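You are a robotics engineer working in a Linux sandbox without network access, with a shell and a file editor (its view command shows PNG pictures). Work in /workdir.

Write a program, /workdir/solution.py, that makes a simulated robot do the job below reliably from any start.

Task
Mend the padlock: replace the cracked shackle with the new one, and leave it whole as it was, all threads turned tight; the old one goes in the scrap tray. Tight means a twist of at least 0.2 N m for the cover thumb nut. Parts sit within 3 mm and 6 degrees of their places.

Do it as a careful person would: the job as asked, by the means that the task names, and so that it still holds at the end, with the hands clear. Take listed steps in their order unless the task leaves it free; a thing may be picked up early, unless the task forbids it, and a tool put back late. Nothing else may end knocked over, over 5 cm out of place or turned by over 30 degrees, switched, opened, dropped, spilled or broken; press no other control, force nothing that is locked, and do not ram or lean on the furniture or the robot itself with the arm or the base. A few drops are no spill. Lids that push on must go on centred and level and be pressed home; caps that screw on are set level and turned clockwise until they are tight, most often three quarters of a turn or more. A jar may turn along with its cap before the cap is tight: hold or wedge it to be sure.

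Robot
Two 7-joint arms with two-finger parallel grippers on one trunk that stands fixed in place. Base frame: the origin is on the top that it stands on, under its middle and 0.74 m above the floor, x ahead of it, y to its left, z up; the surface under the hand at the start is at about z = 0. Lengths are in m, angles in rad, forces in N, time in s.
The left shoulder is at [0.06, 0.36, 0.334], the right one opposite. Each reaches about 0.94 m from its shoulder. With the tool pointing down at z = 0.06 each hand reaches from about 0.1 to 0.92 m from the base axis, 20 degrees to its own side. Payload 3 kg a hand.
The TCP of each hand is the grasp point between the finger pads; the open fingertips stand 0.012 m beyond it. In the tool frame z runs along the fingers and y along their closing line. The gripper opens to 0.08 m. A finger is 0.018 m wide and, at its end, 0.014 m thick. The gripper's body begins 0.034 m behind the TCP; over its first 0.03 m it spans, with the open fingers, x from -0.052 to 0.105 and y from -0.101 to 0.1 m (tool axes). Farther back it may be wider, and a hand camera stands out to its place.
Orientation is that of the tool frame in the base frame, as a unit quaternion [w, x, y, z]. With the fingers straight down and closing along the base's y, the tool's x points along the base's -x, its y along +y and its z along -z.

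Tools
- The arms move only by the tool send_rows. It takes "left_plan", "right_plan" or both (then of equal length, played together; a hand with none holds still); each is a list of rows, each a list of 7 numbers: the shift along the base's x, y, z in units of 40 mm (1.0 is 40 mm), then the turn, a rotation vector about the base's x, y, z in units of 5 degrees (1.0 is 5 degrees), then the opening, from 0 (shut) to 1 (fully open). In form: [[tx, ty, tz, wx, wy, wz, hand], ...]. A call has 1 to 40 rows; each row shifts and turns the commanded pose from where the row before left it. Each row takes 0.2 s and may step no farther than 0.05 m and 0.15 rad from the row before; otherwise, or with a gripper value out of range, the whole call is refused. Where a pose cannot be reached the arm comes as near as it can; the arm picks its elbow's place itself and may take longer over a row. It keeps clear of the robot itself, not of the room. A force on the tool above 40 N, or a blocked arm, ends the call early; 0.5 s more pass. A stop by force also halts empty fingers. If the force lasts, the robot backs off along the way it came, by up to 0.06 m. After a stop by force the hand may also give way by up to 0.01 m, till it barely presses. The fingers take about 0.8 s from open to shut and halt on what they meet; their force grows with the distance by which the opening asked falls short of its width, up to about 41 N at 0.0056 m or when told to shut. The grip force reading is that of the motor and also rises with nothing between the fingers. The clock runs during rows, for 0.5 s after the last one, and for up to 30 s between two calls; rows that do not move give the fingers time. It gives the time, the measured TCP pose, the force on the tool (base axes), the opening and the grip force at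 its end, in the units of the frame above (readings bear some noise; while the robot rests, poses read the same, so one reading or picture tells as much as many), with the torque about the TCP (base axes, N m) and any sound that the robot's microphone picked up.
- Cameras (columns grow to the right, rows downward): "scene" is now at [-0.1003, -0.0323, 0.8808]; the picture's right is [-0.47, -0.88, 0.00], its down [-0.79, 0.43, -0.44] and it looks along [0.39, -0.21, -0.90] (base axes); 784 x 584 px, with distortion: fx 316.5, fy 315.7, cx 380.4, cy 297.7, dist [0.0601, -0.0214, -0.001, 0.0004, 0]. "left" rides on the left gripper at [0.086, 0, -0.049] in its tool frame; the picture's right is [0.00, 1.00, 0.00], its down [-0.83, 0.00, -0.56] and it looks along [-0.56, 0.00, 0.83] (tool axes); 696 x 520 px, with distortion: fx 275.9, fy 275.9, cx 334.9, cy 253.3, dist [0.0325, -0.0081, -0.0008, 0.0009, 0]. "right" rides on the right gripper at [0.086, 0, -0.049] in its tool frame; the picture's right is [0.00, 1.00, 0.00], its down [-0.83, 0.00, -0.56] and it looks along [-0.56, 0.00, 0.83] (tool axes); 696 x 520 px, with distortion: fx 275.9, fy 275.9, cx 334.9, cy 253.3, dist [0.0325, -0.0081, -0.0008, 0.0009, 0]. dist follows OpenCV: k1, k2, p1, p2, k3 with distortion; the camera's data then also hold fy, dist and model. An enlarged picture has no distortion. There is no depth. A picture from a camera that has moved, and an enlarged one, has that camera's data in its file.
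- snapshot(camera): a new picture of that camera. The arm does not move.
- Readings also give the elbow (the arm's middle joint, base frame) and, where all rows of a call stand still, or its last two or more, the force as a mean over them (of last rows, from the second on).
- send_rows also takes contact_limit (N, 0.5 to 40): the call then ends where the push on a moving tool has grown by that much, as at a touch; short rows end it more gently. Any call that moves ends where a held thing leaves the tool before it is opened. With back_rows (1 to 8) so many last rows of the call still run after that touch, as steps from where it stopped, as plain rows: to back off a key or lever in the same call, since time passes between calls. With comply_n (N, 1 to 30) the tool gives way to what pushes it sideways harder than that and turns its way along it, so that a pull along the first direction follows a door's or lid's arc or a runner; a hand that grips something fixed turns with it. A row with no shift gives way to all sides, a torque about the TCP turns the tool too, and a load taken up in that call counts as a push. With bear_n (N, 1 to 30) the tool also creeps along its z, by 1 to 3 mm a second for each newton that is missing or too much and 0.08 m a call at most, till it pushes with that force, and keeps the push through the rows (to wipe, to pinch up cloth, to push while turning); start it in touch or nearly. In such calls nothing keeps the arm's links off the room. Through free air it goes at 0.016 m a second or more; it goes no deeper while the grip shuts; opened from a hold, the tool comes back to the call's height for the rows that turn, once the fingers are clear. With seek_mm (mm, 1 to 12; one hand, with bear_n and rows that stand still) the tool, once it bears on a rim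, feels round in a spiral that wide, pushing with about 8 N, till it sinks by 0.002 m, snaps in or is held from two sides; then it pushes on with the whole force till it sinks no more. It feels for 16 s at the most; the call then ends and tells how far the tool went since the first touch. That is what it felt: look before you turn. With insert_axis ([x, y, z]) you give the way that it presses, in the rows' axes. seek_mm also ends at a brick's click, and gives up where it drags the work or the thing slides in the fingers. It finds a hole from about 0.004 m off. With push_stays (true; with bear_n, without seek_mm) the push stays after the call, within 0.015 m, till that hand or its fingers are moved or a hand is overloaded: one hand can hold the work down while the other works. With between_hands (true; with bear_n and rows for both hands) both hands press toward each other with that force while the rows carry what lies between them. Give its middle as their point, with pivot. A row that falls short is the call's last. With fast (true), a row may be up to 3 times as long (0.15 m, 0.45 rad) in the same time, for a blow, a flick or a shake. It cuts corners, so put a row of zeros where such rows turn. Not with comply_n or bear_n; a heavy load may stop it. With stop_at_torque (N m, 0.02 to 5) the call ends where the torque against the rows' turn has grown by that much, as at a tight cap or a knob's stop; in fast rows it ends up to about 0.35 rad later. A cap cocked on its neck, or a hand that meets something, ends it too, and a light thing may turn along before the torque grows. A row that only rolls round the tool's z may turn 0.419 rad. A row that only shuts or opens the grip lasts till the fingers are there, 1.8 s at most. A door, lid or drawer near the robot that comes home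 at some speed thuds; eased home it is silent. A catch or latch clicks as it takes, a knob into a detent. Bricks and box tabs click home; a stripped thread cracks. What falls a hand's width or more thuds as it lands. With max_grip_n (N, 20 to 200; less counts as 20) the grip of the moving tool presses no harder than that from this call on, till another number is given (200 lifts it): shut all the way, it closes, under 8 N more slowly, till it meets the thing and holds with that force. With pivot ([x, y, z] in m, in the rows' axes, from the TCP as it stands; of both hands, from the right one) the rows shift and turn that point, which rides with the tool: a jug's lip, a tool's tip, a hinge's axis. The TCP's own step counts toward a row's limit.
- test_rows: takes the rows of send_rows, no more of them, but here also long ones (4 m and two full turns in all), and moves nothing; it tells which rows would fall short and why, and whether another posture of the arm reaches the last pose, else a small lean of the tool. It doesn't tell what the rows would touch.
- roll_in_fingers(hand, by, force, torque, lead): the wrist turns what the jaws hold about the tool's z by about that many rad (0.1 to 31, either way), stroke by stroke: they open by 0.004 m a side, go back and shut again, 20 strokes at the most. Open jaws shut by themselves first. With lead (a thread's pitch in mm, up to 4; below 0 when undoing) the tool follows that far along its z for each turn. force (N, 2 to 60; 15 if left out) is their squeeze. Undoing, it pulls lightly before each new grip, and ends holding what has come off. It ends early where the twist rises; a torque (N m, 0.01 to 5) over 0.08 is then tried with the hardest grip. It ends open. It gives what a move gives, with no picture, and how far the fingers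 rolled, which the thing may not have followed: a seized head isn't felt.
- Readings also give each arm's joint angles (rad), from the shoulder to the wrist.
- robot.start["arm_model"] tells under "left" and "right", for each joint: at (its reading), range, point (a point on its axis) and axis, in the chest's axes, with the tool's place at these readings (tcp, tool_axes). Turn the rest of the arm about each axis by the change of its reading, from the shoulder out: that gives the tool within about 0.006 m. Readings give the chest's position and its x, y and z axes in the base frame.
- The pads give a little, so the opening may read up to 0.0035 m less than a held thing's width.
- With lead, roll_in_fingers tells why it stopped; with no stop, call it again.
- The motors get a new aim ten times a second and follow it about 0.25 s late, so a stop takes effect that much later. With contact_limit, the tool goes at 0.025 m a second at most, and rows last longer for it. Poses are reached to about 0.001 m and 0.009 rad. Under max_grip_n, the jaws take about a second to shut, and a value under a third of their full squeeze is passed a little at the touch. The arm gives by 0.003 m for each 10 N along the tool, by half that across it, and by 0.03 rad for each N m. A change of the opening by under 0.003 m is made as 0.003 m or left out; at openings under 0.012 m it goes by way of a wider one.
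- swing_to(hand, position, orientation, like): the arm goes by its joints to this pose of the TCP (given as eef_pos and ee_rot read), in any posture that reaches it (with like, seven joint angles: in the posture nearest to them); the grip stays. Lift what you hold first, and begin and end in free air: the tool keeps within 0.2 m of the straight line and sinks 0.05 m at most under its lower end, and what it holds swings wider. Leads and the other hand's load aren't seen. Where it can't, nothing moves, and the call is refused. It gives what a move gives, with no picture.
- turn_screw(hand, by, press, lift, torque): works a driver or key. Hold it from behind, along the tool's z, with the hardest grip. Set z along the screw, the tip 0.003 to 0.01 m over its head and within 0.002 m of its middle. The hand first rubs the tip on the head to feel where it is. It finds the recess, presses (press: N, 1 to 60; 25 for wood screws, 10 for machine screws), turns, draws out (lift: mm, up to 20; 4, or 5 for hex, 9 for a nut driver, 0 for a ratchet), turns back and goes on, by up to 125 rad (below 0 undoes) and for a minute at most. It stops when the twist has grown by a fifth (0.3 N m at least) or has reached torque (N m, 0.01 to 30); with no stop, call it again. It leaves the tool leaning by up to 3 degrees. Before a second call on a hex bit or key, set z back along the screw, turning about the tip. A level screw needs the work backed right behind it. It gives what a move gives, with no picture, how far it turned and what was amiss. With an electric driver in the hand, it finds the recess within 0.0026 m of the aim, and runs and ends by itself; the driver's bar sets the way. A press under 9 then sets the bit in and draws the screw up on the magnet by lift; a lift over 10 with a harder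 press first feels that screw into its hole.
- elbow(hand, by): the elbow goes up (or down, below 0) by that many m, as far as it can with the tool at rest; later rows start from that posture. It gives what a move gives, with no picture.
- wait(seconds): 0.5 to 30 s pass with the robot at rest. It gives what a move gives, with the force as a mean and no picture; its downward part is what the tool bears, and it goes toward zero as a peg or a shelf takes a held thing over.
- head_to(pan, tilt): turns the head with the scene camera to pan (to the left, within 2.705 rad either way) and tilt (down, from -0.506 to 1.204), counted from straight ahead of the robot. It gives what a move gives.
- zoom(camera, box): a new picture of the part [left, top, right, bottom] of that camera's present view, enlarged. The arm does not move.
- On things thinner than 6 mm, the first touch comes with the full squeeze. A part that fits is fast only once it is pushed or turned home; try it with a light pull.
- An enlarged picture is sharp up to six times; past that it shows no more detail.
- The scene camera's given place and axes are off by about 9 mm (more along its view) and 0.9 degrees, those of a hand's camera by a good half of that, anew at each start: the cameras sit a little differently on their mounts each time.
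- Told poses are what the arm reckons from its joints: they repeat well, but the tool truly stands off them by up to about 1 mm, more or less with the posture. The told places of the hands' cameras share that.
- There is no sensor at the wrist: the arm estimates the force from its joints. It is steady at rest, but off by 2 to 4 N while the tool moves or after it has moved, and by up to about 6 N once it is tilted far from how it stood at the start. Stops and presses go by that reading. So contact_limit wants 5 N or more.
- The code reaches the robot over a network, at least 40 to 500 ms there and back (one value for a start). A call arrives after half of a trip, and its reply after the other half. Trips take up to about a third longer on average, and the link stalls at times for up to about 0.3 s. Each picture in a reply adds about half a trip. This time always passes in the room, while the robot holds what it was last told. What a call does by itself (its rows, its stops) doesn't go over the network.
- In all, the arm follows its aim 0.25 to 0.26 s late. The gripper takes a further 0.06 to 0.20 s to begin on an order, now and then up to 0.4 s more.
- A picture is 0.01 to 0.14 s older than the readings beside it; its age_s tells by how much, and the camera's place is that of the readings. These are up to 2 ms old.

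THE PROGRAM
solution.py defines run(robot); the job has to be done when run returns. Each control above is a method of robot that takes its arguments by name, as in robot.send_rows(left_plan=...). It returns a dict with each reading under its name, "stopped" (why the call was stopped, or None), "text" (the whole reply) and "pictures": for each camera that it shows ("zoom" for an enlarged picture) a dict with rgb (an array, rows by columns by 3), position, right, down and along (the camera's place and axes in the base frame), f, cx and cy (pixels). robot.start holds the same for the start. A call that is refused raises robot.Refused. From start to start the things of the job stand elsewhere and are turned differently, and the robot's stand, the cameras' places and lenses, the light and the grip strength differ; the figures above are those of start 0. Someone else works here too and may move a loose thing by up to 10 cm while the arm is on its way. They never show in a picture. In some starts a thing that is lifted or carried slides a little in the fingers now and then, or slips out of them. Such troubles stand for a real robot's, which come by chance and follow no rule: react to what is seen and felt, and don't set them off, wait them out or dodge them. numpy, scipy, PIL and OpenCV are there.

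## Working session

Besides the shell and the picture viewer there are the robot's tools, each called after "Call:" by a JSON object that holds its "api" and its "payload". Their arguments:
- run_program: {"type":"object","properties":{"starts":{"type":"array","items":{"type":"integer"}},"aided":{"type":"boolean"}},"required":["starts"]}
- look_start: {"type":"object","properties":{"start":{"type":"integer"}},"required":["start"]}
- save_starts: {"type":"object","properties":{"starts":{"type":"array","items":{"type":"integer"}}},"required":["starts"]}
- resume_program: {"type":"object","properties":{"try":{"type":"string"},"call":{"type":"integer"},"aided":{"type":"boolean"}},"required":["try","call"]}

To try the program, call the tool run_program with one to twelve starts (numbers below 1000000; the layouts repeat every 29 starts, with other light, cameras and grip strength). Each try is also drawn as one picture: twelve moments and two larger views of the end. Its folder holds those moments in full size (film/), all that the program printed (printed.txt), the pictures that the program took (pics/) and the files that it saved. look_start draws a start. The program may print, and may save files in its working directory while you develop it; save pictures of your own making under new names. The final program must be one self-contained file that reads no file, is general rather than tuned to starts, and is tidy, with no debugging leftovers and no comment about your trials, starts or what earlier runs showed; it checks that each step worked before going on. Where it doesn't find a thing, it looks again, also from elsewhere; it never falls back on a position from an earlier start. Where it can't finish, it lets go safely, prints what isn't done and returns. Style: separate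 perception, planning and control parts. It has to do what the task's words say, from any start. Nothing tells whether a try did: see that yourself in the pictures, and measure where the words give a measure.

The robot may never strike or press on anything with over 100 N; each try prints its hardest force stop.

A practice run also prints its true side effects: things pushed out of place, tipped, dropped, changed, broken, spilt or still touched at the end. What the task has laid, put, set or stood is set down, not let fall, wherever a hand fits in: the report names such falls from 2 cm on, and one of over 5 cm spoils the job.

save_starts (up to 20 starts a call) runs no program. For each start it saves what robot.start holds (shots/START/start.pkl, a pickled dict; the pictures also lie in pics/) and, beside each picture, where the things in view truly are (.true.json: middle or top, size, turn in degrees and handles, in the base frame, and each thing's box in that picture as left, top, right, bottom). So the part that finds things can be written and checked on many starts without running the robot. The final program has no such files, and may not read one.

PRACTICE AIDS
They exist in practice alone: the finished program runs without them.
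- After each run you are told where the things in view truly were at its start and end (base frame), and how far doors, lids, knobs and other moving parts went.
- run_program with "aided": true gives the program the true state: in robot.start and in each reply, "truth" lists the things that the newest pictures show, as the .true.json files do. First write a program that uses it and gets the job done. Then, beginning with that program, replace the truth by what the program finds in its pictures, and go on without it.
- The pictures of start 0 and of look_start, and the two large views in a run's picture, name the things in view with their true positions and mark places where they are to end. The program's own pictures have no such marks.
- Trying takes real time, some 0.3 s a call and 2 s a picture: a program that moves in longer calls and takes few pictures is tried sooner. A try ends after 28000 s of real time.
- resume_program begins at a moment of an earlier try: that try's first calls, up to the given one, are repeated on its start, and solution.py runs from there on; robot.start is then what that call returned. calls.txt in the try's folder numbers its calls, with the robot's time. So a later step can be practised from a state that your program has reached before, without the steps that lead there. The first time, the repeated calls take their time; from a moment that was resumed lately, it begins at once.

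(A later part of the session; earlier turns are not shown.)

View /workdir/m.png

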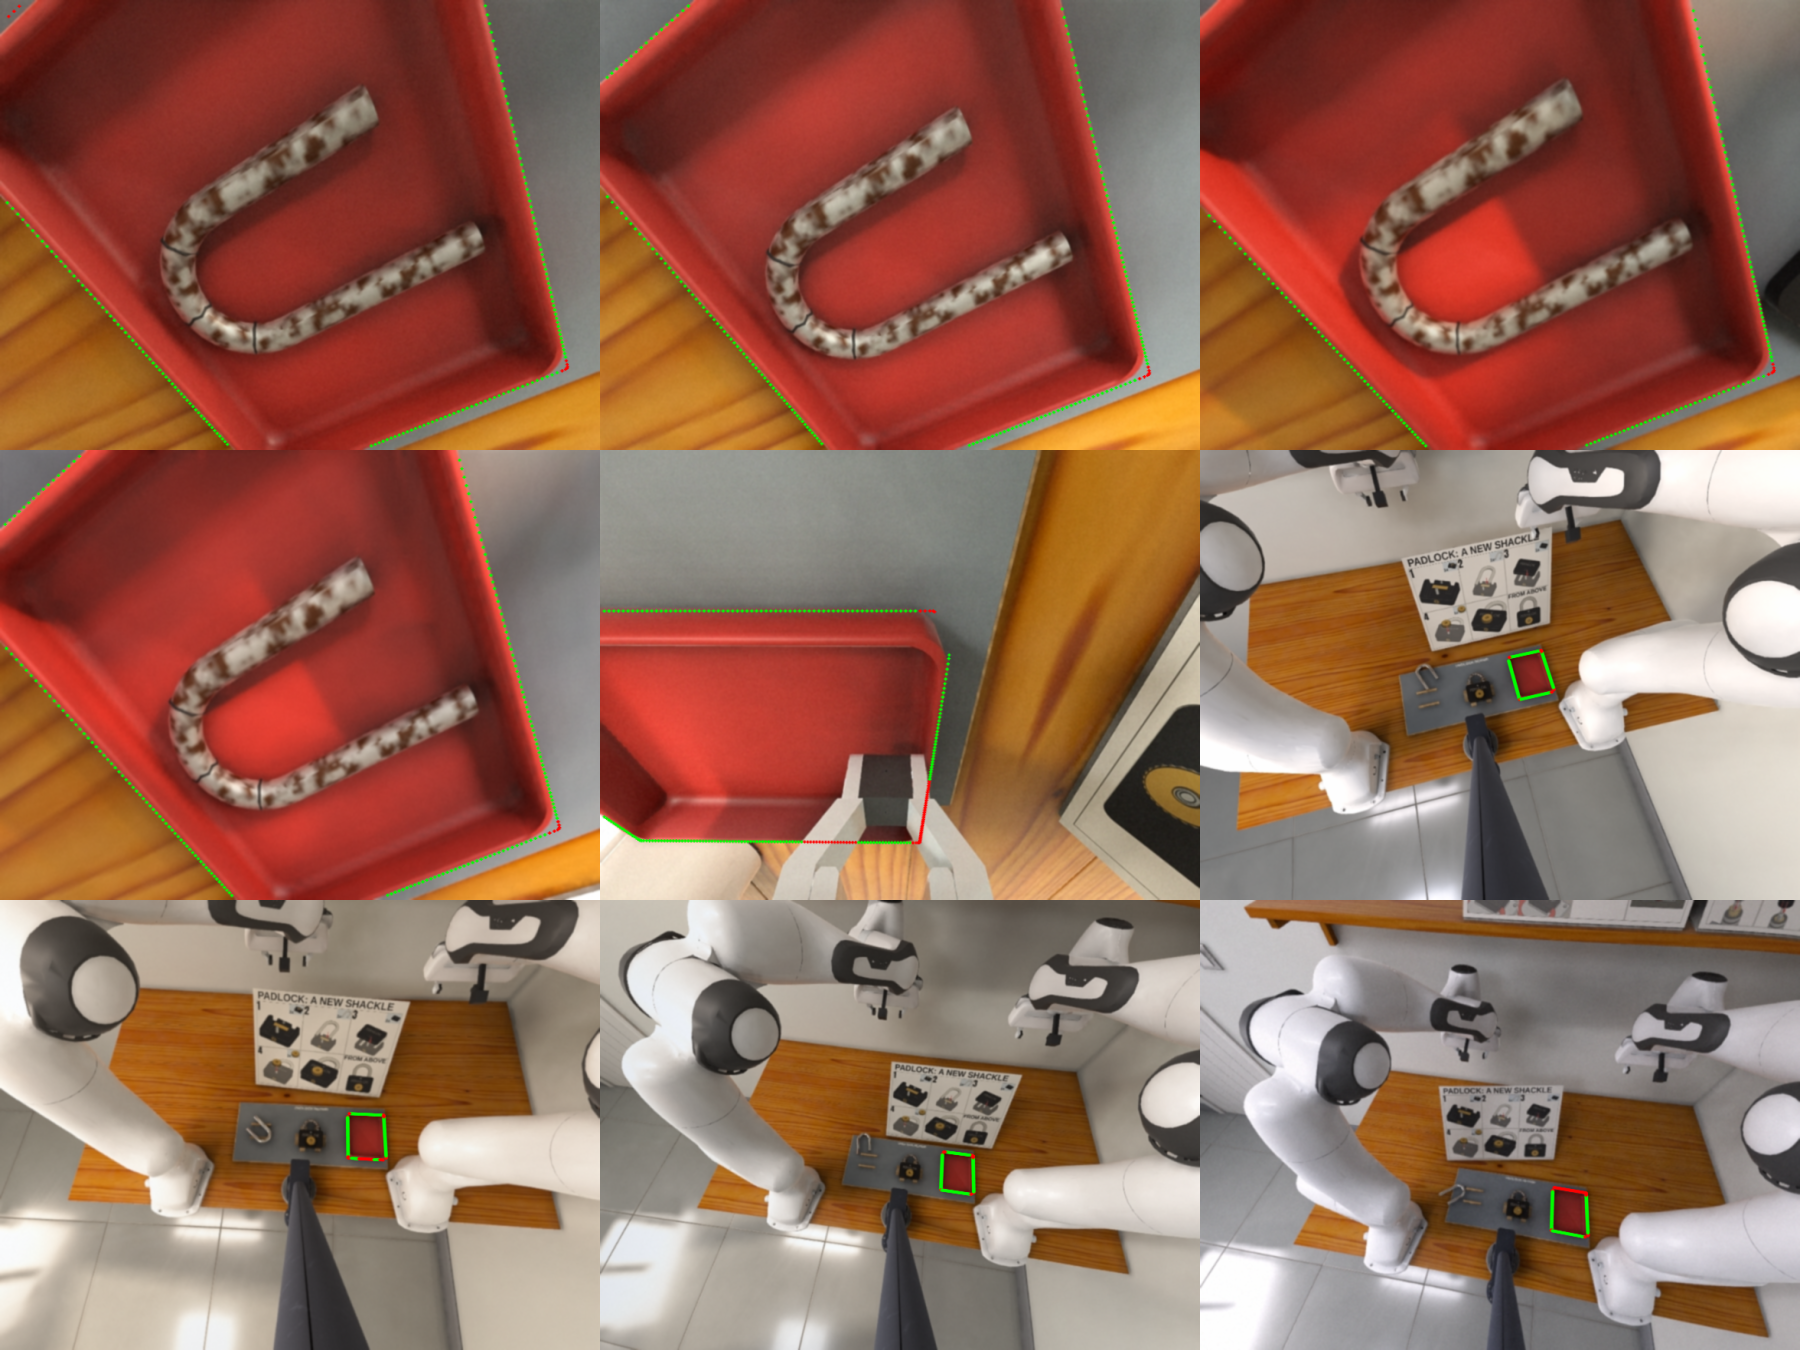

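```bash
cd /workdir && wc -l src/* && cat src/00_head.py src/10_geometry.py src/20_perception.py
```

```text
   21 src/00_head.py
   61 src/10_geometry.py
  648 src/20_perception.py
  141 src/30_finding.py
  380 src/40_planning.py
  167 src/50_control.py
  569 src/60_job.py
 1987 total
"""Mend a padlock: replace its cracked shackle with the new one.

The thumb nut is unscrewed and the cover lifted off, both are laid on the repair board, the old
shackle goes into the scrap tray, the new one into the case, and cover and nut go back on.

The parts of this file, in order:
  geometry     poses and their arithmetic
  perception   models of the parts, a search for them in pictures and a fit to their edges
  planning     where to grip a part and where to lay it down, clear of everything else
  control      the motions of an arm
  the job      the steps, each checked before the next
"""

from dataclasses import dataclass, replace

import cv2
import numpy as np
from scipy.ndimage import binary_fill_holes
from scipy.optimize import least_squares
from scipy.spatial.transform import Rotation

# ---------------------------------------------------------------------------------------------
# Geometry: poses are 4 x 4 matrices, lengths are in metres, angles in radians
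# ---------------------------------------------------------------------------------------------

MM = 0.001
UP = np.array([0.0, 0.0, 1.0])


def pose(position=(0, 0, 0), yaw=0.0, rotation=None):
    T = np.eye(4)
    T[:3, :3] = Rotation.from_rotvec([0, 0, yaw]).as_matrix() if rotation is None else rotation
    T[:3, 3] = position
    return T


def twist(v):
    """The pose of a shift v[:3] and a rotation vector v[3:]."""
    return pose(v[:3], rotation=Rotation.from_rotvec(v[3:]).as_matrix())


def inverse(T):
    return pose(-T[:3, :3].T @ T[:3, 3], rotation=T[:3, :3].T)


def apply(T, points):
    return np.asarray(points, float) @ T[:3, :3].T + T[:3, 3]


def shifted(T, shift):
    return pose(T[:3, 3] + shift, rotation=T[:3, :3])


def at_height(T, z):
    return shifted(T, (z - T[2, 3]) * UP)


def yaw_of(T):
    return np.arctan2(T[1, 0], T[0, 0])


def tilt_of(T):
    """The angle between the pose's z axis and the vertical, whichever side is up."""
    return np.arccos(min(1.0, abs(T[2, 2])))


def levelled(T):
    return pose(T[:3, 3], yaw_of(T))


def wrapped(angle):
    return (angle + np.pi) % (2 * np.pi) - np.pi


def unit(v):
    return v / np.maximum(np.linalg.norm(v, axis=-1, keepdims=True), 1e-12)


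def gap_between(A, B):
    """The distance and the angle between two poses."""
    turn = Rotation.from_matrix(A[:3, :3].T @ B[:3, :3]).magnitude()
    return np.linalg.norm(A[:3, 3] - B[:3, 3]), turn
# ---------------------------------------------------------------------------------------------
# Perception: pictures
# ---------------------------------------------------------------------------------------------


class View:
    """A picture and its camera's pose, which is the reported one unless a better one is given."""

    def __init__(self, picture, camera=None):
        axes = np.stack([picture["right"], picture["down"], picture["along"]], axis=1)
        reported = pose(picture["position"], rotation=Rotation.from_matrix(axes).as_matrix())
        self.camera = reported if camera is None else camera
        self.focal = np.array([picture["f"], picture.get("fy", picture["f"])], float)
        self.centre = np.array([picture["cx"], picture["cy"]], float)
        self.distortion = np.array(picture.get("dist", np.zeros(5)), float)
        self.rgb = cv2.GaussianBlur(np.asarray(picture["rgb"], np.float32), (0, 0), 0.9)
        self.size = np.array(self.rgb.shape[1::-1])

    def project(self, points, camera=None):
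        q = apply(inverse(self.camera if camera is None else camera), points)
        depth = np.maximum(q[..., 2], 1e-3)
        x, y = np.clip(q[..., 0] / depth, -2, 2), np.clip(q[..., 1] / depth, -2, 2)
        k1, k2, p1, p2, k3 = self.distortion
        r2 = x * x + y * y
        near = np.minimum(r2, 3.0)
        radial = 1 + near * (k1 + near * (k2 + near * k3))
        u = x * radial + 2 * p1 * x * y + p2 * (r2 + 2 * x * x)
        v = y * radial + 2 * p2 * x * y + p1 * (r2 + 2 * y * y)
        return np.stack([u, v], axis=-1) * self.focal + self.centre

    def shows(self, pixels, margin=2):
        return np.all((pixels >= margin) & (pixels <= self.size - 1 - margin), axis=-1)

    def pixels_per_metre(self, point):
        return self.focal[0] / max(apply(inverse(self.camera), point)[2], 0.02)

    def box_round(self, point, radius):
        """The part of the picture that shows a level circle, in the picture's proportions."""
        rim = arc(point, radius, spacing=radius / 4)[0]
        pixels = np.clip(self.project(np.concatenate([rim, rim + 8 * MM * UP])), 0, self.size)
        low, high = pixels.min(axis=0), pixels.max(axis=0)
        extent = np.clip(np.max((high - low) / self.size), 1 / 6, 1) * self.size
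        corner = np.clip((low + high - extent) / 2, 0, self.size - extent)
        return [int(v) for v in (*corner, *(corner + extent))]

    def colours_at(self, points):
        return sample(self.rgb, self.project(points)[None])[0]


def sample(image, pixels):
    pixels = pixels.astype(np.float32)
    return cv2.remap(image, pixels[..., 0], pixels[..., 1], cv2.INTER_LINEAR,
                     borderMode=cv2.BORDER_REPLICATE)


class TopView:
    """A picture redrawn from above on the plane at height z; rows follow x, columns y."""

    def __init__(self, view, low, high, z, step=MM):
        self.low, self.z, self.step = np.array(low[:2], float), z, step
        x, y = np.meshgrid(np.arange(low[0], high[0], step), np.arange(low[1], high[1], step),
                           indexing="ij")
        pixels = view.project(np.stack([x, y, np.full_like(x, z)], axis=-1))
        blur = 0.4 * step * view.pixels_per_metre([x.mean(), y.mean(), z])
        self.rgb = sample(cv2.GaussianBlur(view.rgb, (0, 0), max(blur, 0.3)), pixels)
        self.seen = view.shows(pixels)

    def point(self, row, column):
        return np.array([*(self.low + self.step * np.array([row, column])), self.z])

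    def matches(self, feature, marks, yaws, count):
        """The best places of a pattern, as (score, pose). `marks` pairs points with weights."""
        feature = np.where(self.seen, feature, 0).astype(np.float32)
        points = np.concatenate([p for p, _ in marks])
        weights = np.concatenate([np.full(len(p), w / len(p)) for p, w in marks])
        half = int(np.linalg.norm(points[:, :2], axis=1).max() / self.step) + 2
        best = np.full(feature.shape, -np.inf, np.float32)
        best_yaw = np.zeros(feature.shape)
        for yaw in yaws:
            cells = np.rint(apply(pose(yaw=yaw), points)[:, :2] / self.step).astype(int) + half
            kernel = np.zeros((2 * half + 1, 2 * half + 1), np.float32)
            np.add.at(kernel, tuple(cells.T), weights)
            score = cv2.filter2D(feature, -1, kernel, borderType=cv2.BORDER_CONSTANT)
            best_yaw[score > best] = yaw
            best = np.maximum(best, score)
        found = []
        for _ in range(count):
            row, column = np.unravel_index(np.argmax(best), best.shape)
            found.append((float(best[row, column]),
                          pose(self.point(row, column), best_yaw[row, column])))
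            cv2.circle(best, (int(column), int(row)), int(12 * MM / self.step), -1e9, -1)
        return found


def ramp(value, low, high):
    """0 at `low`, 1 at `high`, linear between them."""
    return np.clip((value - low) / (high - low), 0, 1)


def brightness(rgb):
    return np.log(rgb.mean(axis=-1) + 25)


def colour_ratios(rgb):
    """Green over red and blue over green."""
    red, green, blue = np.moveaxis(rgb + 4, -1, 0)
    return green / red, blue / green


def brassiness(rgb):
    """Yellow, or the white of brass that mirrors a lamp."""
    green, blue = colour_ratios(rgb)
    yellow = ramp(green, 0.60, 0.70) * ramp(blue, 0.68, 0.52) * ramp(rgb[..., 0], 35, 60)
    return np.maximum(yellow, ramp(rgb[..., :2].min(axis=-1), 205, 235))


def redness(rgb):
    green, blue = colour_ratios(rgb)
    return ramp(green, 0.60, 0.45) * ramp(blue, 0.55, 0.70)


def greyness(rgb):
    return ramp((rgb[..., 2] + 4) / (rgb[..., 0] + 4), 0.45, 0.62)


def disc(diameter):
    width = int(np.clip(2 * (diameter // 2) + 1, 3, 41))
    return cv2.getStructuringElement(cv2.MORPH_ELLIPSE, (width, width))


# ---------------------------------------------------------------------------------------------
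# Perception: models of the parts
#
# In a part's frame x points to the shackle's bow, y to the long leg and z up, as in the whole
# lock. The origin is the middle of the top face, or for a shackle the centre of its bow.
# ---------------------------------------------------------------------------------------------


@dataclass
class Edges:
    """Points on a part's edges, the way along the edge and the way to its brighter side."""

    points: np.ndarray
    along: np.ndarray
    bright: np.ndarray
    group: np.ndarray     # a part is recognised when each of its groups above 0 is seen

    @staticmethod
    def of(points, along, bright, group=1):
        n = len(points)
        return Edges(points, np.broadcast_to(along, (n, 3)), np.broadcast_to(bright, (n, 3)),
                     np.broadcast_to(group, n))

    @staticmethod
    def joined(parts):
        return Edges(*(np.concatenate(column) for column in zip(*(vars(p).values() for p in parts))))

    def where(self, keep):
        return Edges(*(column[keep] for column in vars(self).values()))


def line(start, end, spacing=MM):
    start, end = np.array(start, float), np.array(end, float)
    n = max(1, round(np.linalg.norm(end - start) / spacing))
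    return start + (end - start) * ((np.arange(n) + 0.5) / n)[:, None]


def arc(centre, radius, start=0.0, end=2 * np.pi, spacing=MM):
    """Points on a level arc, and their outward directions."""
    n = max(3, round(radius * (end - start) / spacing))
    angles = start + (end - start) * (np.arange(n) + 0.5) / n
    outward = np.stack([np.cos(angles), np.sin(angles), np.zeros(n)], axis=1)
    return np.array(centre) + radius * outward, outward


def rounded_rectangle(half_x, half_y, radius, spacing=1.5 * MM):
    """Points on the outline of a level rounded rectangle, and their outward directions."""
    points, outward = [], []
    for quarter in range(4):
        turn = pose(yaw=quarter * np.pi / 2)
        a, b = (half_x, half_y) if quarter % 2 == 0 else (half_y, half_x)
        side = line((a, radius - b, 0), (a, b - radius, 0), spacing)
        corner, radial = arc((a - radius, b - radius, 0), radius, 0, np.pi / 2, spacing)
        points.append(apply(turn, np.concatenate([side, corner])))
        outward.append(apply(turn, np.concatenate([np.tile([1, 0, 0], (len(side), 1)), radial])))
    return np.concatenate(points), np.concatenate(outward)


def grid(low, high, spacing, z=0.0):
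    """Points that fill a level rectangle, its border included."""
    axes = [np.linspace(a, b, int(np.ceil((b - a) / spacing)) + 1) for a, b in zip(low, high)]
    x, y = np.meshgrid(*axes)
    return np.stack([x.ravel(), y.ravel(), np.full(x.size, z)], axis=1)


def dark_slab_outline(half_x, half_y, radius, thickness, eye, group=0):
    """A dark slab's silhouette: the top rim on the far sides, the bottom rim on the near ones."""
    points, outward = rounded_rectangle(half_x, half_y, radius)
    near = np.sum((eye - points) * outward, axis=1) > 0
    points = points - thickness * near[:, None] * UP
    return Edges.of(points, np.cross(UP, outward), outward, group), near


def bright_stroke(start, end, width, spacing=0.8 * MM):
    points = line(start, end, spacing)
    along = unit(np.subtract(end, start))
    sides = (np.cross(UP, along), -np.cross(UP, along))
    return Edges.joined([Edges.of(points + side * width / 2, along, -side) for side in sides])


class Part:
    """What the search and the fit need to know of a part."""

    name = ""
    rest_height = 0.0     # of the origin over the surface that the part lies on
    size = 0.0            # the radius of a sphere round `middle` that holds the part
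    middle = np.zeros(3)
    yaws = np.radians(np.arange(-180, 180, 5))
    edge_step = 0.12      # the least step in shade that counts as an edge
    tolerance = 0.6 * MM  # how far an edge may lie from the model's
    least_support = 0.5   # the share of its edges that has to be seen
    flat_bonus = 0.04     # the support that a fit may lose by being laid flat
    reaches = np.array([4, 4, 3, 2, 1.5, 1, 0.7, 0.7]) * MM  # how far each round of a fit looks
    leans = [(0.2, 0, 0), (-0.2, 0, 0), (0, 0.2, 0), (0, -0.2, 0)]  # further starts for a poor fit

    def shade(self, rgb, scale, colour=None):
        """The picture in which edges are looked for; `scale` is in pixels per metre."""
        return brightness(rgb)

    def face_colour(self, view, T):
        return None

    def variants(self, T):
        """The poses that a place found from above may stand for."""
        return [T]

    def looks_right(self, view, T):
        """False where the outline fits but the surface is another part's."""
        return True


class Nut(Part):
    name = "thumb nut"
    radius, face_radius, hole_radius, height = 13 * MM, 12 * MM, 3.7 * MM, 13 * MM
    rest_height = height
    size = 17 * MM
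    middle = np.array([0, 0, -height / 2])
    yaws = [0.0]
    least_support = 0.6

    def edges(self, eye):
        rim, outward = arc((0, 0, 0), self.face_radius, spacing=0.8 * MM)
        hole, radial = arc((0, 0, 0), self.hole_radius, spacing=0.8 * MM)
        return Edges.joined([Edges.of(rim, np.cross(UP, outward), -outward),
                             Edges.of(hole, np.cross(UP, radial), radial, group=0)])

    def face_colour(self, view, T):
        """For each pixel, the face's colour in the same direction from its middle."""
        ring = apply(T, arc((0, 0, 0), 9 * MM, spacing=1.5 * MM)[0])
        centre = view.project(T[:3, 3])
        rows, columns = np.indices(view.rgb.shape[:2])
        bearings = np.arctan2(rows - centre[1], columns - centre[0])
        ring_bearings = np.arctan2(*(view.project(ring) - centre).T[::-1])
        return np.stack([np.interp(bearings, ring_bearings, channel, period=2 * np.pi)
                         for channel in view.colours_at(ring).T], axis=-1).astype(np.float32)

    def shade(self, rgb, scale, colour=None):
        unlike = np.linalg.norm(rgb - colour, axis=-1) / (np.linalg.norm(colour, axis=-1) + 20)
        return -0.5 * np.tanh(unlike / 0.2)

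    def pattern(self, top):
        face = np.concatenate([arc((0, 0, 0), r * MM)[0] for r in (6, 8, 10.5)])
        return brassiness(top.rgb), [(face, 1), (arc((0, 0, 0), 16 * MM)[0], -0.6),
                                     (arc((0, 0, 0), 1.5 * MM)[0], -0.2)]

    def body(self):
        ring = np.concatenate([arc((0, 0, 0), r * MM, spacing=3 * MM)[0] for r in (4, 9, 13)])
< truncated lines 369-406 >
...corner)
        around, _ = rounded_rectangle(self.half_x + 4 * MM, self.half_y + 4 * MM, self.corner)
        letters = self.lettering.points + 0.9 * MM * self.lettering.bright
        return ramp(light, -0.1, -0.7), [(inside, 0.7), (rim, 0.6), (around, -0.7), (letters, -0.3)]

    def variants(self, T):
        return [T, T @ pose(yaw=np.pi)]

    def body(self):
        top = grid((-self.half_x, -self.half_y), (self.half_x, self.half_y), 4 * MM)
        return np.concatenate([top, top - self.thickness * UP])


class Case(Part):
    name = "case"
    half_x, half_y, corner, thickness = 27 * MM, 37 * MM, 6 * MM, 16 * MM
    rest_height = thickness
    size = 47 * MM
    stud = np.array([-11 * MM, 0, 17 * MM])
    pin = np.array([20.3 * MM, 0, 7 * MM])

    def edges(self, eye):
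        outline, near = dark_slab_outline(self.half_x, self.half_y, self.corner, 0, eye)
        x, y = outline.points[:, 0], np.abs(outline.points[:, 1])
        groove = (x > 0) & (y > 14 * MM) & (y < 30 * MM)
        bar = [bright_stroke((8.5 * MM, -15 * MM, 0), (8.5 * MM, 15 * MM, 0), 9 * MM),
               bright_stroke((4.6 * MM, 0, 0), (12.4 * MM, 0, 0), 32.5 * MM, 0.5 * MM)]
        return Edges.joined(bar + [outline.where(~near & ~groove)])

    def shade(self, rgb, scale, colour=None):
        return brightness(rgb) + 0.5 * brassiness(rgb)

    def body(self):
        top = grid((-self.half_x, -self.half_y), (self.half_x, self.half_y), 4 * MM)
        posts = [arc(self.stud, 3 * MM)[0], arc(self.pin, 2.5 * MM)[0]]
        return np.concatenate([top, *posts])


class Tray(Part):
    name = "scrap tray"
    half, wall, height = np.array([70, 55]) * MM, 4 * MM, 24 * MM
    rest_height = height
    size = 90 * MM
    middle = np.array([0, 0, -height / 2])
    floor = pose((0, 0, wall - height))
    yaws = np.radians(np.arange(-90, 90, 5))
    tolerance = 2 * MM
    flat_bonus = 0.25
    reaches = np.array([12, 12, 9, 6, 4, 3, 2, 2]) * MM
    leans = []

    def edges(self, eye):
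        return dark_slab_outline(*self.half, MM, self.height, eye, group=1)[0]

    def shade(self, rgb, scale, colour=None):
        return -redness(rgb)

    def pattern(self, top):
        inside, around = (rounded_rectangle(*(self.half + side * 8 * MM), MM)[0] for side in (-1, 1))
        return redness(top.rgb), [(inside, 1), (around, -0.7)]

    def body(self):
        rims = [rounded_rectangle(*(self.half - inset), MM)[0] for inset in (0, self.wall / 2, self.wall)]
        return np.concatenate([*rims, apply(self.floor, grid(-self.half, self.half, 4 * MM))])


class Shackle(Part):
    """A U of round wire."""

    bow, wire, long_leg, short_leg = 22 * MM, 5 * MM, 62.5 * MM, 48.5 * MM
    rest_height = wire
    size = 52 * MM
    middle = np.array([-17 * MM, 0, 0])
    reaches = np.array([7, 6, 5, 4, 3, 2, 1.5, 1, 1]) * MM

    def __init__(self):
        bow, radial = arc((0, 0, 0), self.bow, -np.pi / 2, np.pi / 2, 1.5 * MM)
        long = line((-self.long_leg, self.bow, 0), (0, self.bow, 0), 1.5 * MM)
        short = line((-self.short_leg, -self.bow, 0), (0, -self.bow, 0), 1.5 * MM)
        self.axis = np.concatenate([bow, long, short])
        self.outward = np.concatenate([radial, np.tile([0, 1, 0], (len(long), 1)),
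                                       np.tile([0, -1, 0], (len(short), 1))])
        self.limb = np.repeat([1, 2, 3], [len(bow), len(long), len(short)])
        self.ends = np.array([[-self.long_leg, self.bow, 0], [-self.short_leg, -self.bow, 0]])

    def visible_angle(self, side, facing, reach):
        """How far round from the line of sight the wire stands out from its background."""
        return np.full(len(side), np.pi / 2)

    def edges(self, eye):
        along = np.cross(UP, self.outward)
        sight = unit(eye - self.axis)
        across = sight - along * np.sum(sight * along, axis=1, keepdims=True)
        facing = unit(across)
        parts = []
        for side in (np.cross(along, facing), np.cross(facing, along)):
            angle = self.visible_angle(side, facing, np.linalg.norm(across, axis=1))[:, None]
            normal = np.cos(angle) * facing + np.sin(angle) * side
            parts.append(Edges.of(self.axis + self.wire * normal, along, -side, self.limb))
        for end in self.ends:
            lean = np.arctan2(eye[1] - end[1], eye[2] - end[2])
            angles = lean / 2 + np.linspace(-0.55, 0.55, 15)
            normal = np.stack([np.zeros(15), np.sin(angles), np.cos(angles)], axis=1)
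            along = np.cross([1, 0, 0], normal)
            parts.append(Edges.of(end + self.wire * normal, along, [1, 0, 0], group=0))
        return Edges.joined(parts)

    def pattern(self, top):
        shade = self.shade(top.rgb, 1 / top.step)
        ridge = ramp(cv2.morphologyEx(shade, cv2.MORPH_TOPHAT, disc(16 * MM / top.step)), 0.05, 0.45)
        beside = np.concatenate([self.axis + s * 9 * MM * self.outward for s in (1, -1)])
        beyond = np.concatenate([line(e - [4 * MM, 0, 0], e - [12 * MM, 0, 0]) for e in self.ends])
        return ridge, [(self.axis, 1), (beside, -0.7), (beyond, -0.2)]

    def body(self):
        offsets = (self.outward, -self.outward, UP, -UP)
        return np.concatenate([self.axis + self.wire * offset for offset in offsets])

    def spottiness(self, view, T):
        """How much the colour changes along the legs."""
        changes = []
        for end in self.ends:
            for side in (-2.5 * MM, 0, 2.5 * MM):
                strip = line(end + [4 * MM, side, 4 * MM], [-10 * MM, end[1] + side, 4 * MM])
                blue = np.log(view.colours_at(apply(T, strip))[:, 2] + 15)
                changes.append(np.abs(blue[3:] - blue[:-3]))
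        return float(np.median(np.concatenate(changes)))


class NewShackle(Shackle):
    """Polished wire shows as a bright band where it mirrors what is above the horizon."""

    name = "new shackle"
    horizon = -0.08       # the sine of the lowest mirrored ray that is still bright
    tolerance = 0.8 * MM
    least_support = 0.6

    def visible_angle(self, side, facing, reach):
        lean = np.arctan2(side[:, 2], facing[:, 2])
        return np.clip((lean + np.arccos(np.clip(self.horizon / reach, -1, 1))) / 2, 0, np.pi / 2)

    def shade(self, rgb, scale, colour=None):
        return np.log(cv2.morphologyEx(rgb[..., 2], cv2.MORPH_CLOSE, disc(5 * MM * scale)) + 40)

    def looks_right(self, view, T):
        return self.spottiness(view, T) < 0.09


class NewShackleInCase(NewShackle):
    """In their grooves the legs mirror the case's dark walls, which narrows the bright band."""

    def __init__(self):
        super().__init__()
        self.horizon = np.where(self.axis[:, 0] < -14 * MM, 0.44, NewShackle.horizon)


class OldShackle(Shackle):
    """Rusty wire shows by its spots."""

    name = "cracked shackle"
    tolerance = 1.6 * MM
    edge_step = 0.03
    least_support = 0.45
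    flat_bonus = 0.25

    def shade(self, rgb, scale, colour=None):
        blue, spot = np.log(rgb[..., 2] + 15), disc(5 * MM * scale)
        spots = (cv2.morphologyEx(blue, cv2.MORPH_CLOSE, spot)
                 - cv2.morphologyEx(blue, cv2.MORPH_OPEN, spot))
        spots = cv2.morphologyEx(ramp(spots, 0.08, 0.35), cv2.MORPH_CLOSE, spot)
        return 0.6 * cv2.GaussianBlur(spots, (0, 0), max(0.5, 0.6 * MM * scale))

    def looks_right(self, view, T):
        return self.spottiness(view, T) > 0.04


NUT, COVER, CASE, NEW_SHACKLE, OLD_SHACKLE = Nut(), Cover(), Case(), NewShackle(), OldShackle()
NEW_SHACKLE_IN_CASE, TRAY = NewShackleInCase(), Tray()

# Where the parts sit in the whole lock, in the frame of its case.
SEAT = {
    COVER: pose((0, 0, COVER.thickness)),
    NUT: pose((CASE.stud[0], 0, COVER.thickness + NUT.height)),
    NEW_SHACKLE: pose((41.2 * MM, 0, -6 * MM)),
    OLD_SHACKLE: pose((41.2 * MM, 0, -6 * MM)),
}
THREAD_LENGTH, THREAD_PITCH = 6 * MM, 1 * MM    # a loose nut rests that far over its seat

# The repair board, in a frame on the table under its middle, turned as the lock on it is.
BOARD_TOP = 11 * MM
BOARD_HALF = np.array([0.10, 0.24])
CASE_ON_BOARD = pose((-22 * MM, 0, BOARD_TOP + CASE.rest_height))
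RAILS = pose((0, 160 * MM, 19 * MM))          # the middle between their tops
BOARD_BOXES = MM * np.array([                 # x from, x to, y from, y to, top
    (-100, 100, -240, 240, 11),
    (-25, -19, 128, 192, 19), (19, 25, 128, 192, 19),                      # rails
    (-40, -4, 38, 48, 20), (-40, -4, -48, -38, 20),                        # blocks beside the lock,
    (-60, -50, 16, 32, 20), (-60, -50, -32, -16, 20),                      # behind it
    (6, 24, 13, 31, 16), (6, 24, -31, -13, 16)])                           # and under its shackle


# ---------------------------------------------------------------------------------------------
# Perception: fitting models to the edges in pictures
# ---------------------------------------------------------------------------------------------

# How far a fit may move a part: along its x, y and z, and about these axes.
FREE = np.array([0.02, 0.02, 0.02, 0.3, 0.3, 0.3])
UPRIGHT = np.array([0.02, 0.02, 0.01, 1e-3, 1e-3, 1e-4])
LYING = np.array([0.02, 0.02, 1e-5, 1e-4, 1e-4, 0.3])
UNMOVED = np.array([2e-5, 2e-5, 2e-5, 5e-4, 5e-4, 5e-4])


@dataclass
class Match:
    """Edge points of one part in one view, with the picture's edges that belong to them."""

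    edges: Edges
    pixels: np.ndarray
    normals: np.ndarray
    weights: np.ndarray
    scale: float          # pixels per metre


def match_edges(view, camera, part, T, shade, reach):
    """Look across each of the part's edges, `reach` far, for the likeliest edge of the picture."""
    edges = part.edges(apply(inverse(T), camera[:3, 3]))
    pixels = view.project(apply(T, edges.points), camera)
    keep = view.shows(pixels, 4)
    edges, pixels = edges.where(keep), pixels[keep]
    scale = view.pixels_per_metre(T[:3, 3])
    if len(pixels) == 0:
        return Match(edges, pixels, pixels, np.zeros(0), scale)
    along = unit(view.project(apply(T, edges.points + 0.2 * MM * edges.along), camera) - pixels)
    bright = view.project(apply(T, edges.points + 0.2 * MM * edges.bright), camera) - pixels
    normals = along[:, ::-1] * [1, -1]
    normals *= np.where(np.sum(normals * bright, axis=1) < 0, -1, 1)[:, None]

    radius = max(2, int(round(max(reach, 1.2 * part.tolerance) * scale)))
    offsets = np.arange(-radius - 3, radius + 4)
    across = pixels[:, None] + offsets[None, :, None] * normals[:, None]
    profile = np.mean([sample(shade, across + s * along[:, None]) for s in (-1.5, 0, 1.5)], axis=0)
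    steps = 0.75 * (profile[:, 4:] - profile[:, :-4] + profile[:, 3:-1] - profile[:, 1:-3])
    before, here, after = steps[:, :-2], steps[:, 1:-1], steps[:, 2:]
    offsets = offsets[3:-3]
    merit = np.where((here >= before) & (here > after) & (here > part.edge_step), here, 0)
    best = np.argmax(np.sqrt(merit) * np.exp(-0.7 * (offsets / radius) ** 2), axis=1)
    pick = np.arange(len(best)), best
    curve = np.minimum(before[pick] - 2 * here[pick] + after[pick], -1e-6)
    offset = offsets[best] + np.clip(0.5 * (before[pick] - after[pick]) / curve, -0.5, 0.5)
    weights = np.minimum(merit[pick] / (2.5 * part.edge_step), 1)
    return Match(edges, pixels + offset[:, None] * normals, normals, weights, scale)


def misfit(view, camera, T, match):
    """How far each edge point lies from its edge in the picture, in metres."""
    pixels = view.project(apply(T, match.edges.points), camera)
    return np.sum((pixels - match.pixels) * match.normals, axis=1) / match.scale


def adjust(sightings, scene, spread, reaches):
    """Fit parameters to pictures, and tell which share of each sighting's edges was found.

    `sightings` pairs views with parts; `scene(x)` gives for each the pose of the camera and that
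    of the part; `spread` is how far each parameter is expected to lie from zero.
    """
    x = np.zeros(len(spread))
    for stage, reach in enumerate(reaches):
        poses = scene(x)
        if stage in (0, len(reaches) // 2):
            shades = [part.shade(view.rgb, view.pixels_per_metre(T[:3, 3]), part.face_colour(view, T))
                      for (view, part), (_, T) in zip(sightings, poses)]
        matches = [match_edges(view, camera, part, T, shade, reach)
                   for (view, part), (camera, T), shade in zip(sightings, poses, shades)]
        weights = np.concatenate([m.weights for m in matches])
        softness = np.concatenate([np.full(len(m.weights), max(0.35 * reach, 0.7 / m.scale))
                                   for m in matches])

        def errors(v):
            return np.concatenate([misfit(view, camera, T, m) for (view, _), (camera, T), m
                                   in zip(sightings, scene(v), matches)])

        error = errors(x)
        slope = np.stack([(errors(x + 1e-5 * e) - error) / 1e-5 for e in np.eye(len(x))], axis=1)
        step = np.zeros(len(x))
        for _ in range(5):
            trust = weights / (1 + ((error + slope @ step) / softness) ** 2) ** 2 / (3 * softness) ** 2
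            normal = slope.T @ (trust[:, None] * slope) + np.diag(spread ** -2.0)
            step = -np.linalg.solve(normal, slope.T @ (trust * error) + x / spread ** 2)
        x = x + step
    support = []
    for (view, part), (camera, T), m in zip(sightings, scene(x), matches):
        close = np.abs(misfit(view, camera, T, m)) < max(part.tolerance, 1.2 / m.scale)
        support.append(share_found(close & (m.weights > 0), m.edges.group))
    return x, support


def share_found(found, group):
    """Between the share found of all telling edges and that of the worst group of them."""
    if np.sum(group > 0) < 30:
        return 0.0
    worst = min(found[group == g].mean() for g in np.unique(group[group > 0]))
    return float(found[group > 0].mean() + worst) / 2


@dataclass
class Fit:
    pose: np.ndarray
    support: float
    views: list
    flat: bool = False


def fit_part(views, part, guess, spread=FREE, near=False):
    """The pose of one part that fits its edges in these views; with `near`, close to the guess."""
    pivot = pose(part.middle)

    def placed(x):
        return guess @ pivot @ twist(x) @ inverse(pivot)

    x, support = adjust([(view, part) for view in views],
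                        lambda x: [(view.camera, placed(x)) for view in views],
                        spread, part.reaches[-4:] if near else part.reaches)
    return Fit(placed(x), min(support), views)


def search_part(view, part, low, high, surface=BOARD_TOP, count=3, yaws=None):
    """Places in a region where the picture looks like the part lying on a surface."""
    border = part.size + 10 * MM
    top = TopView(view, np.array(low[:2]) - border, np.array(high[:2]) + border,
                  surface + part.rest_height)
    if top.seen.mean() < 0.05:
        return []
    feature, marks = part.pattern(top)
    return top.matches(feature, marks, part.yaws if yaws is None else yaws, count)
```

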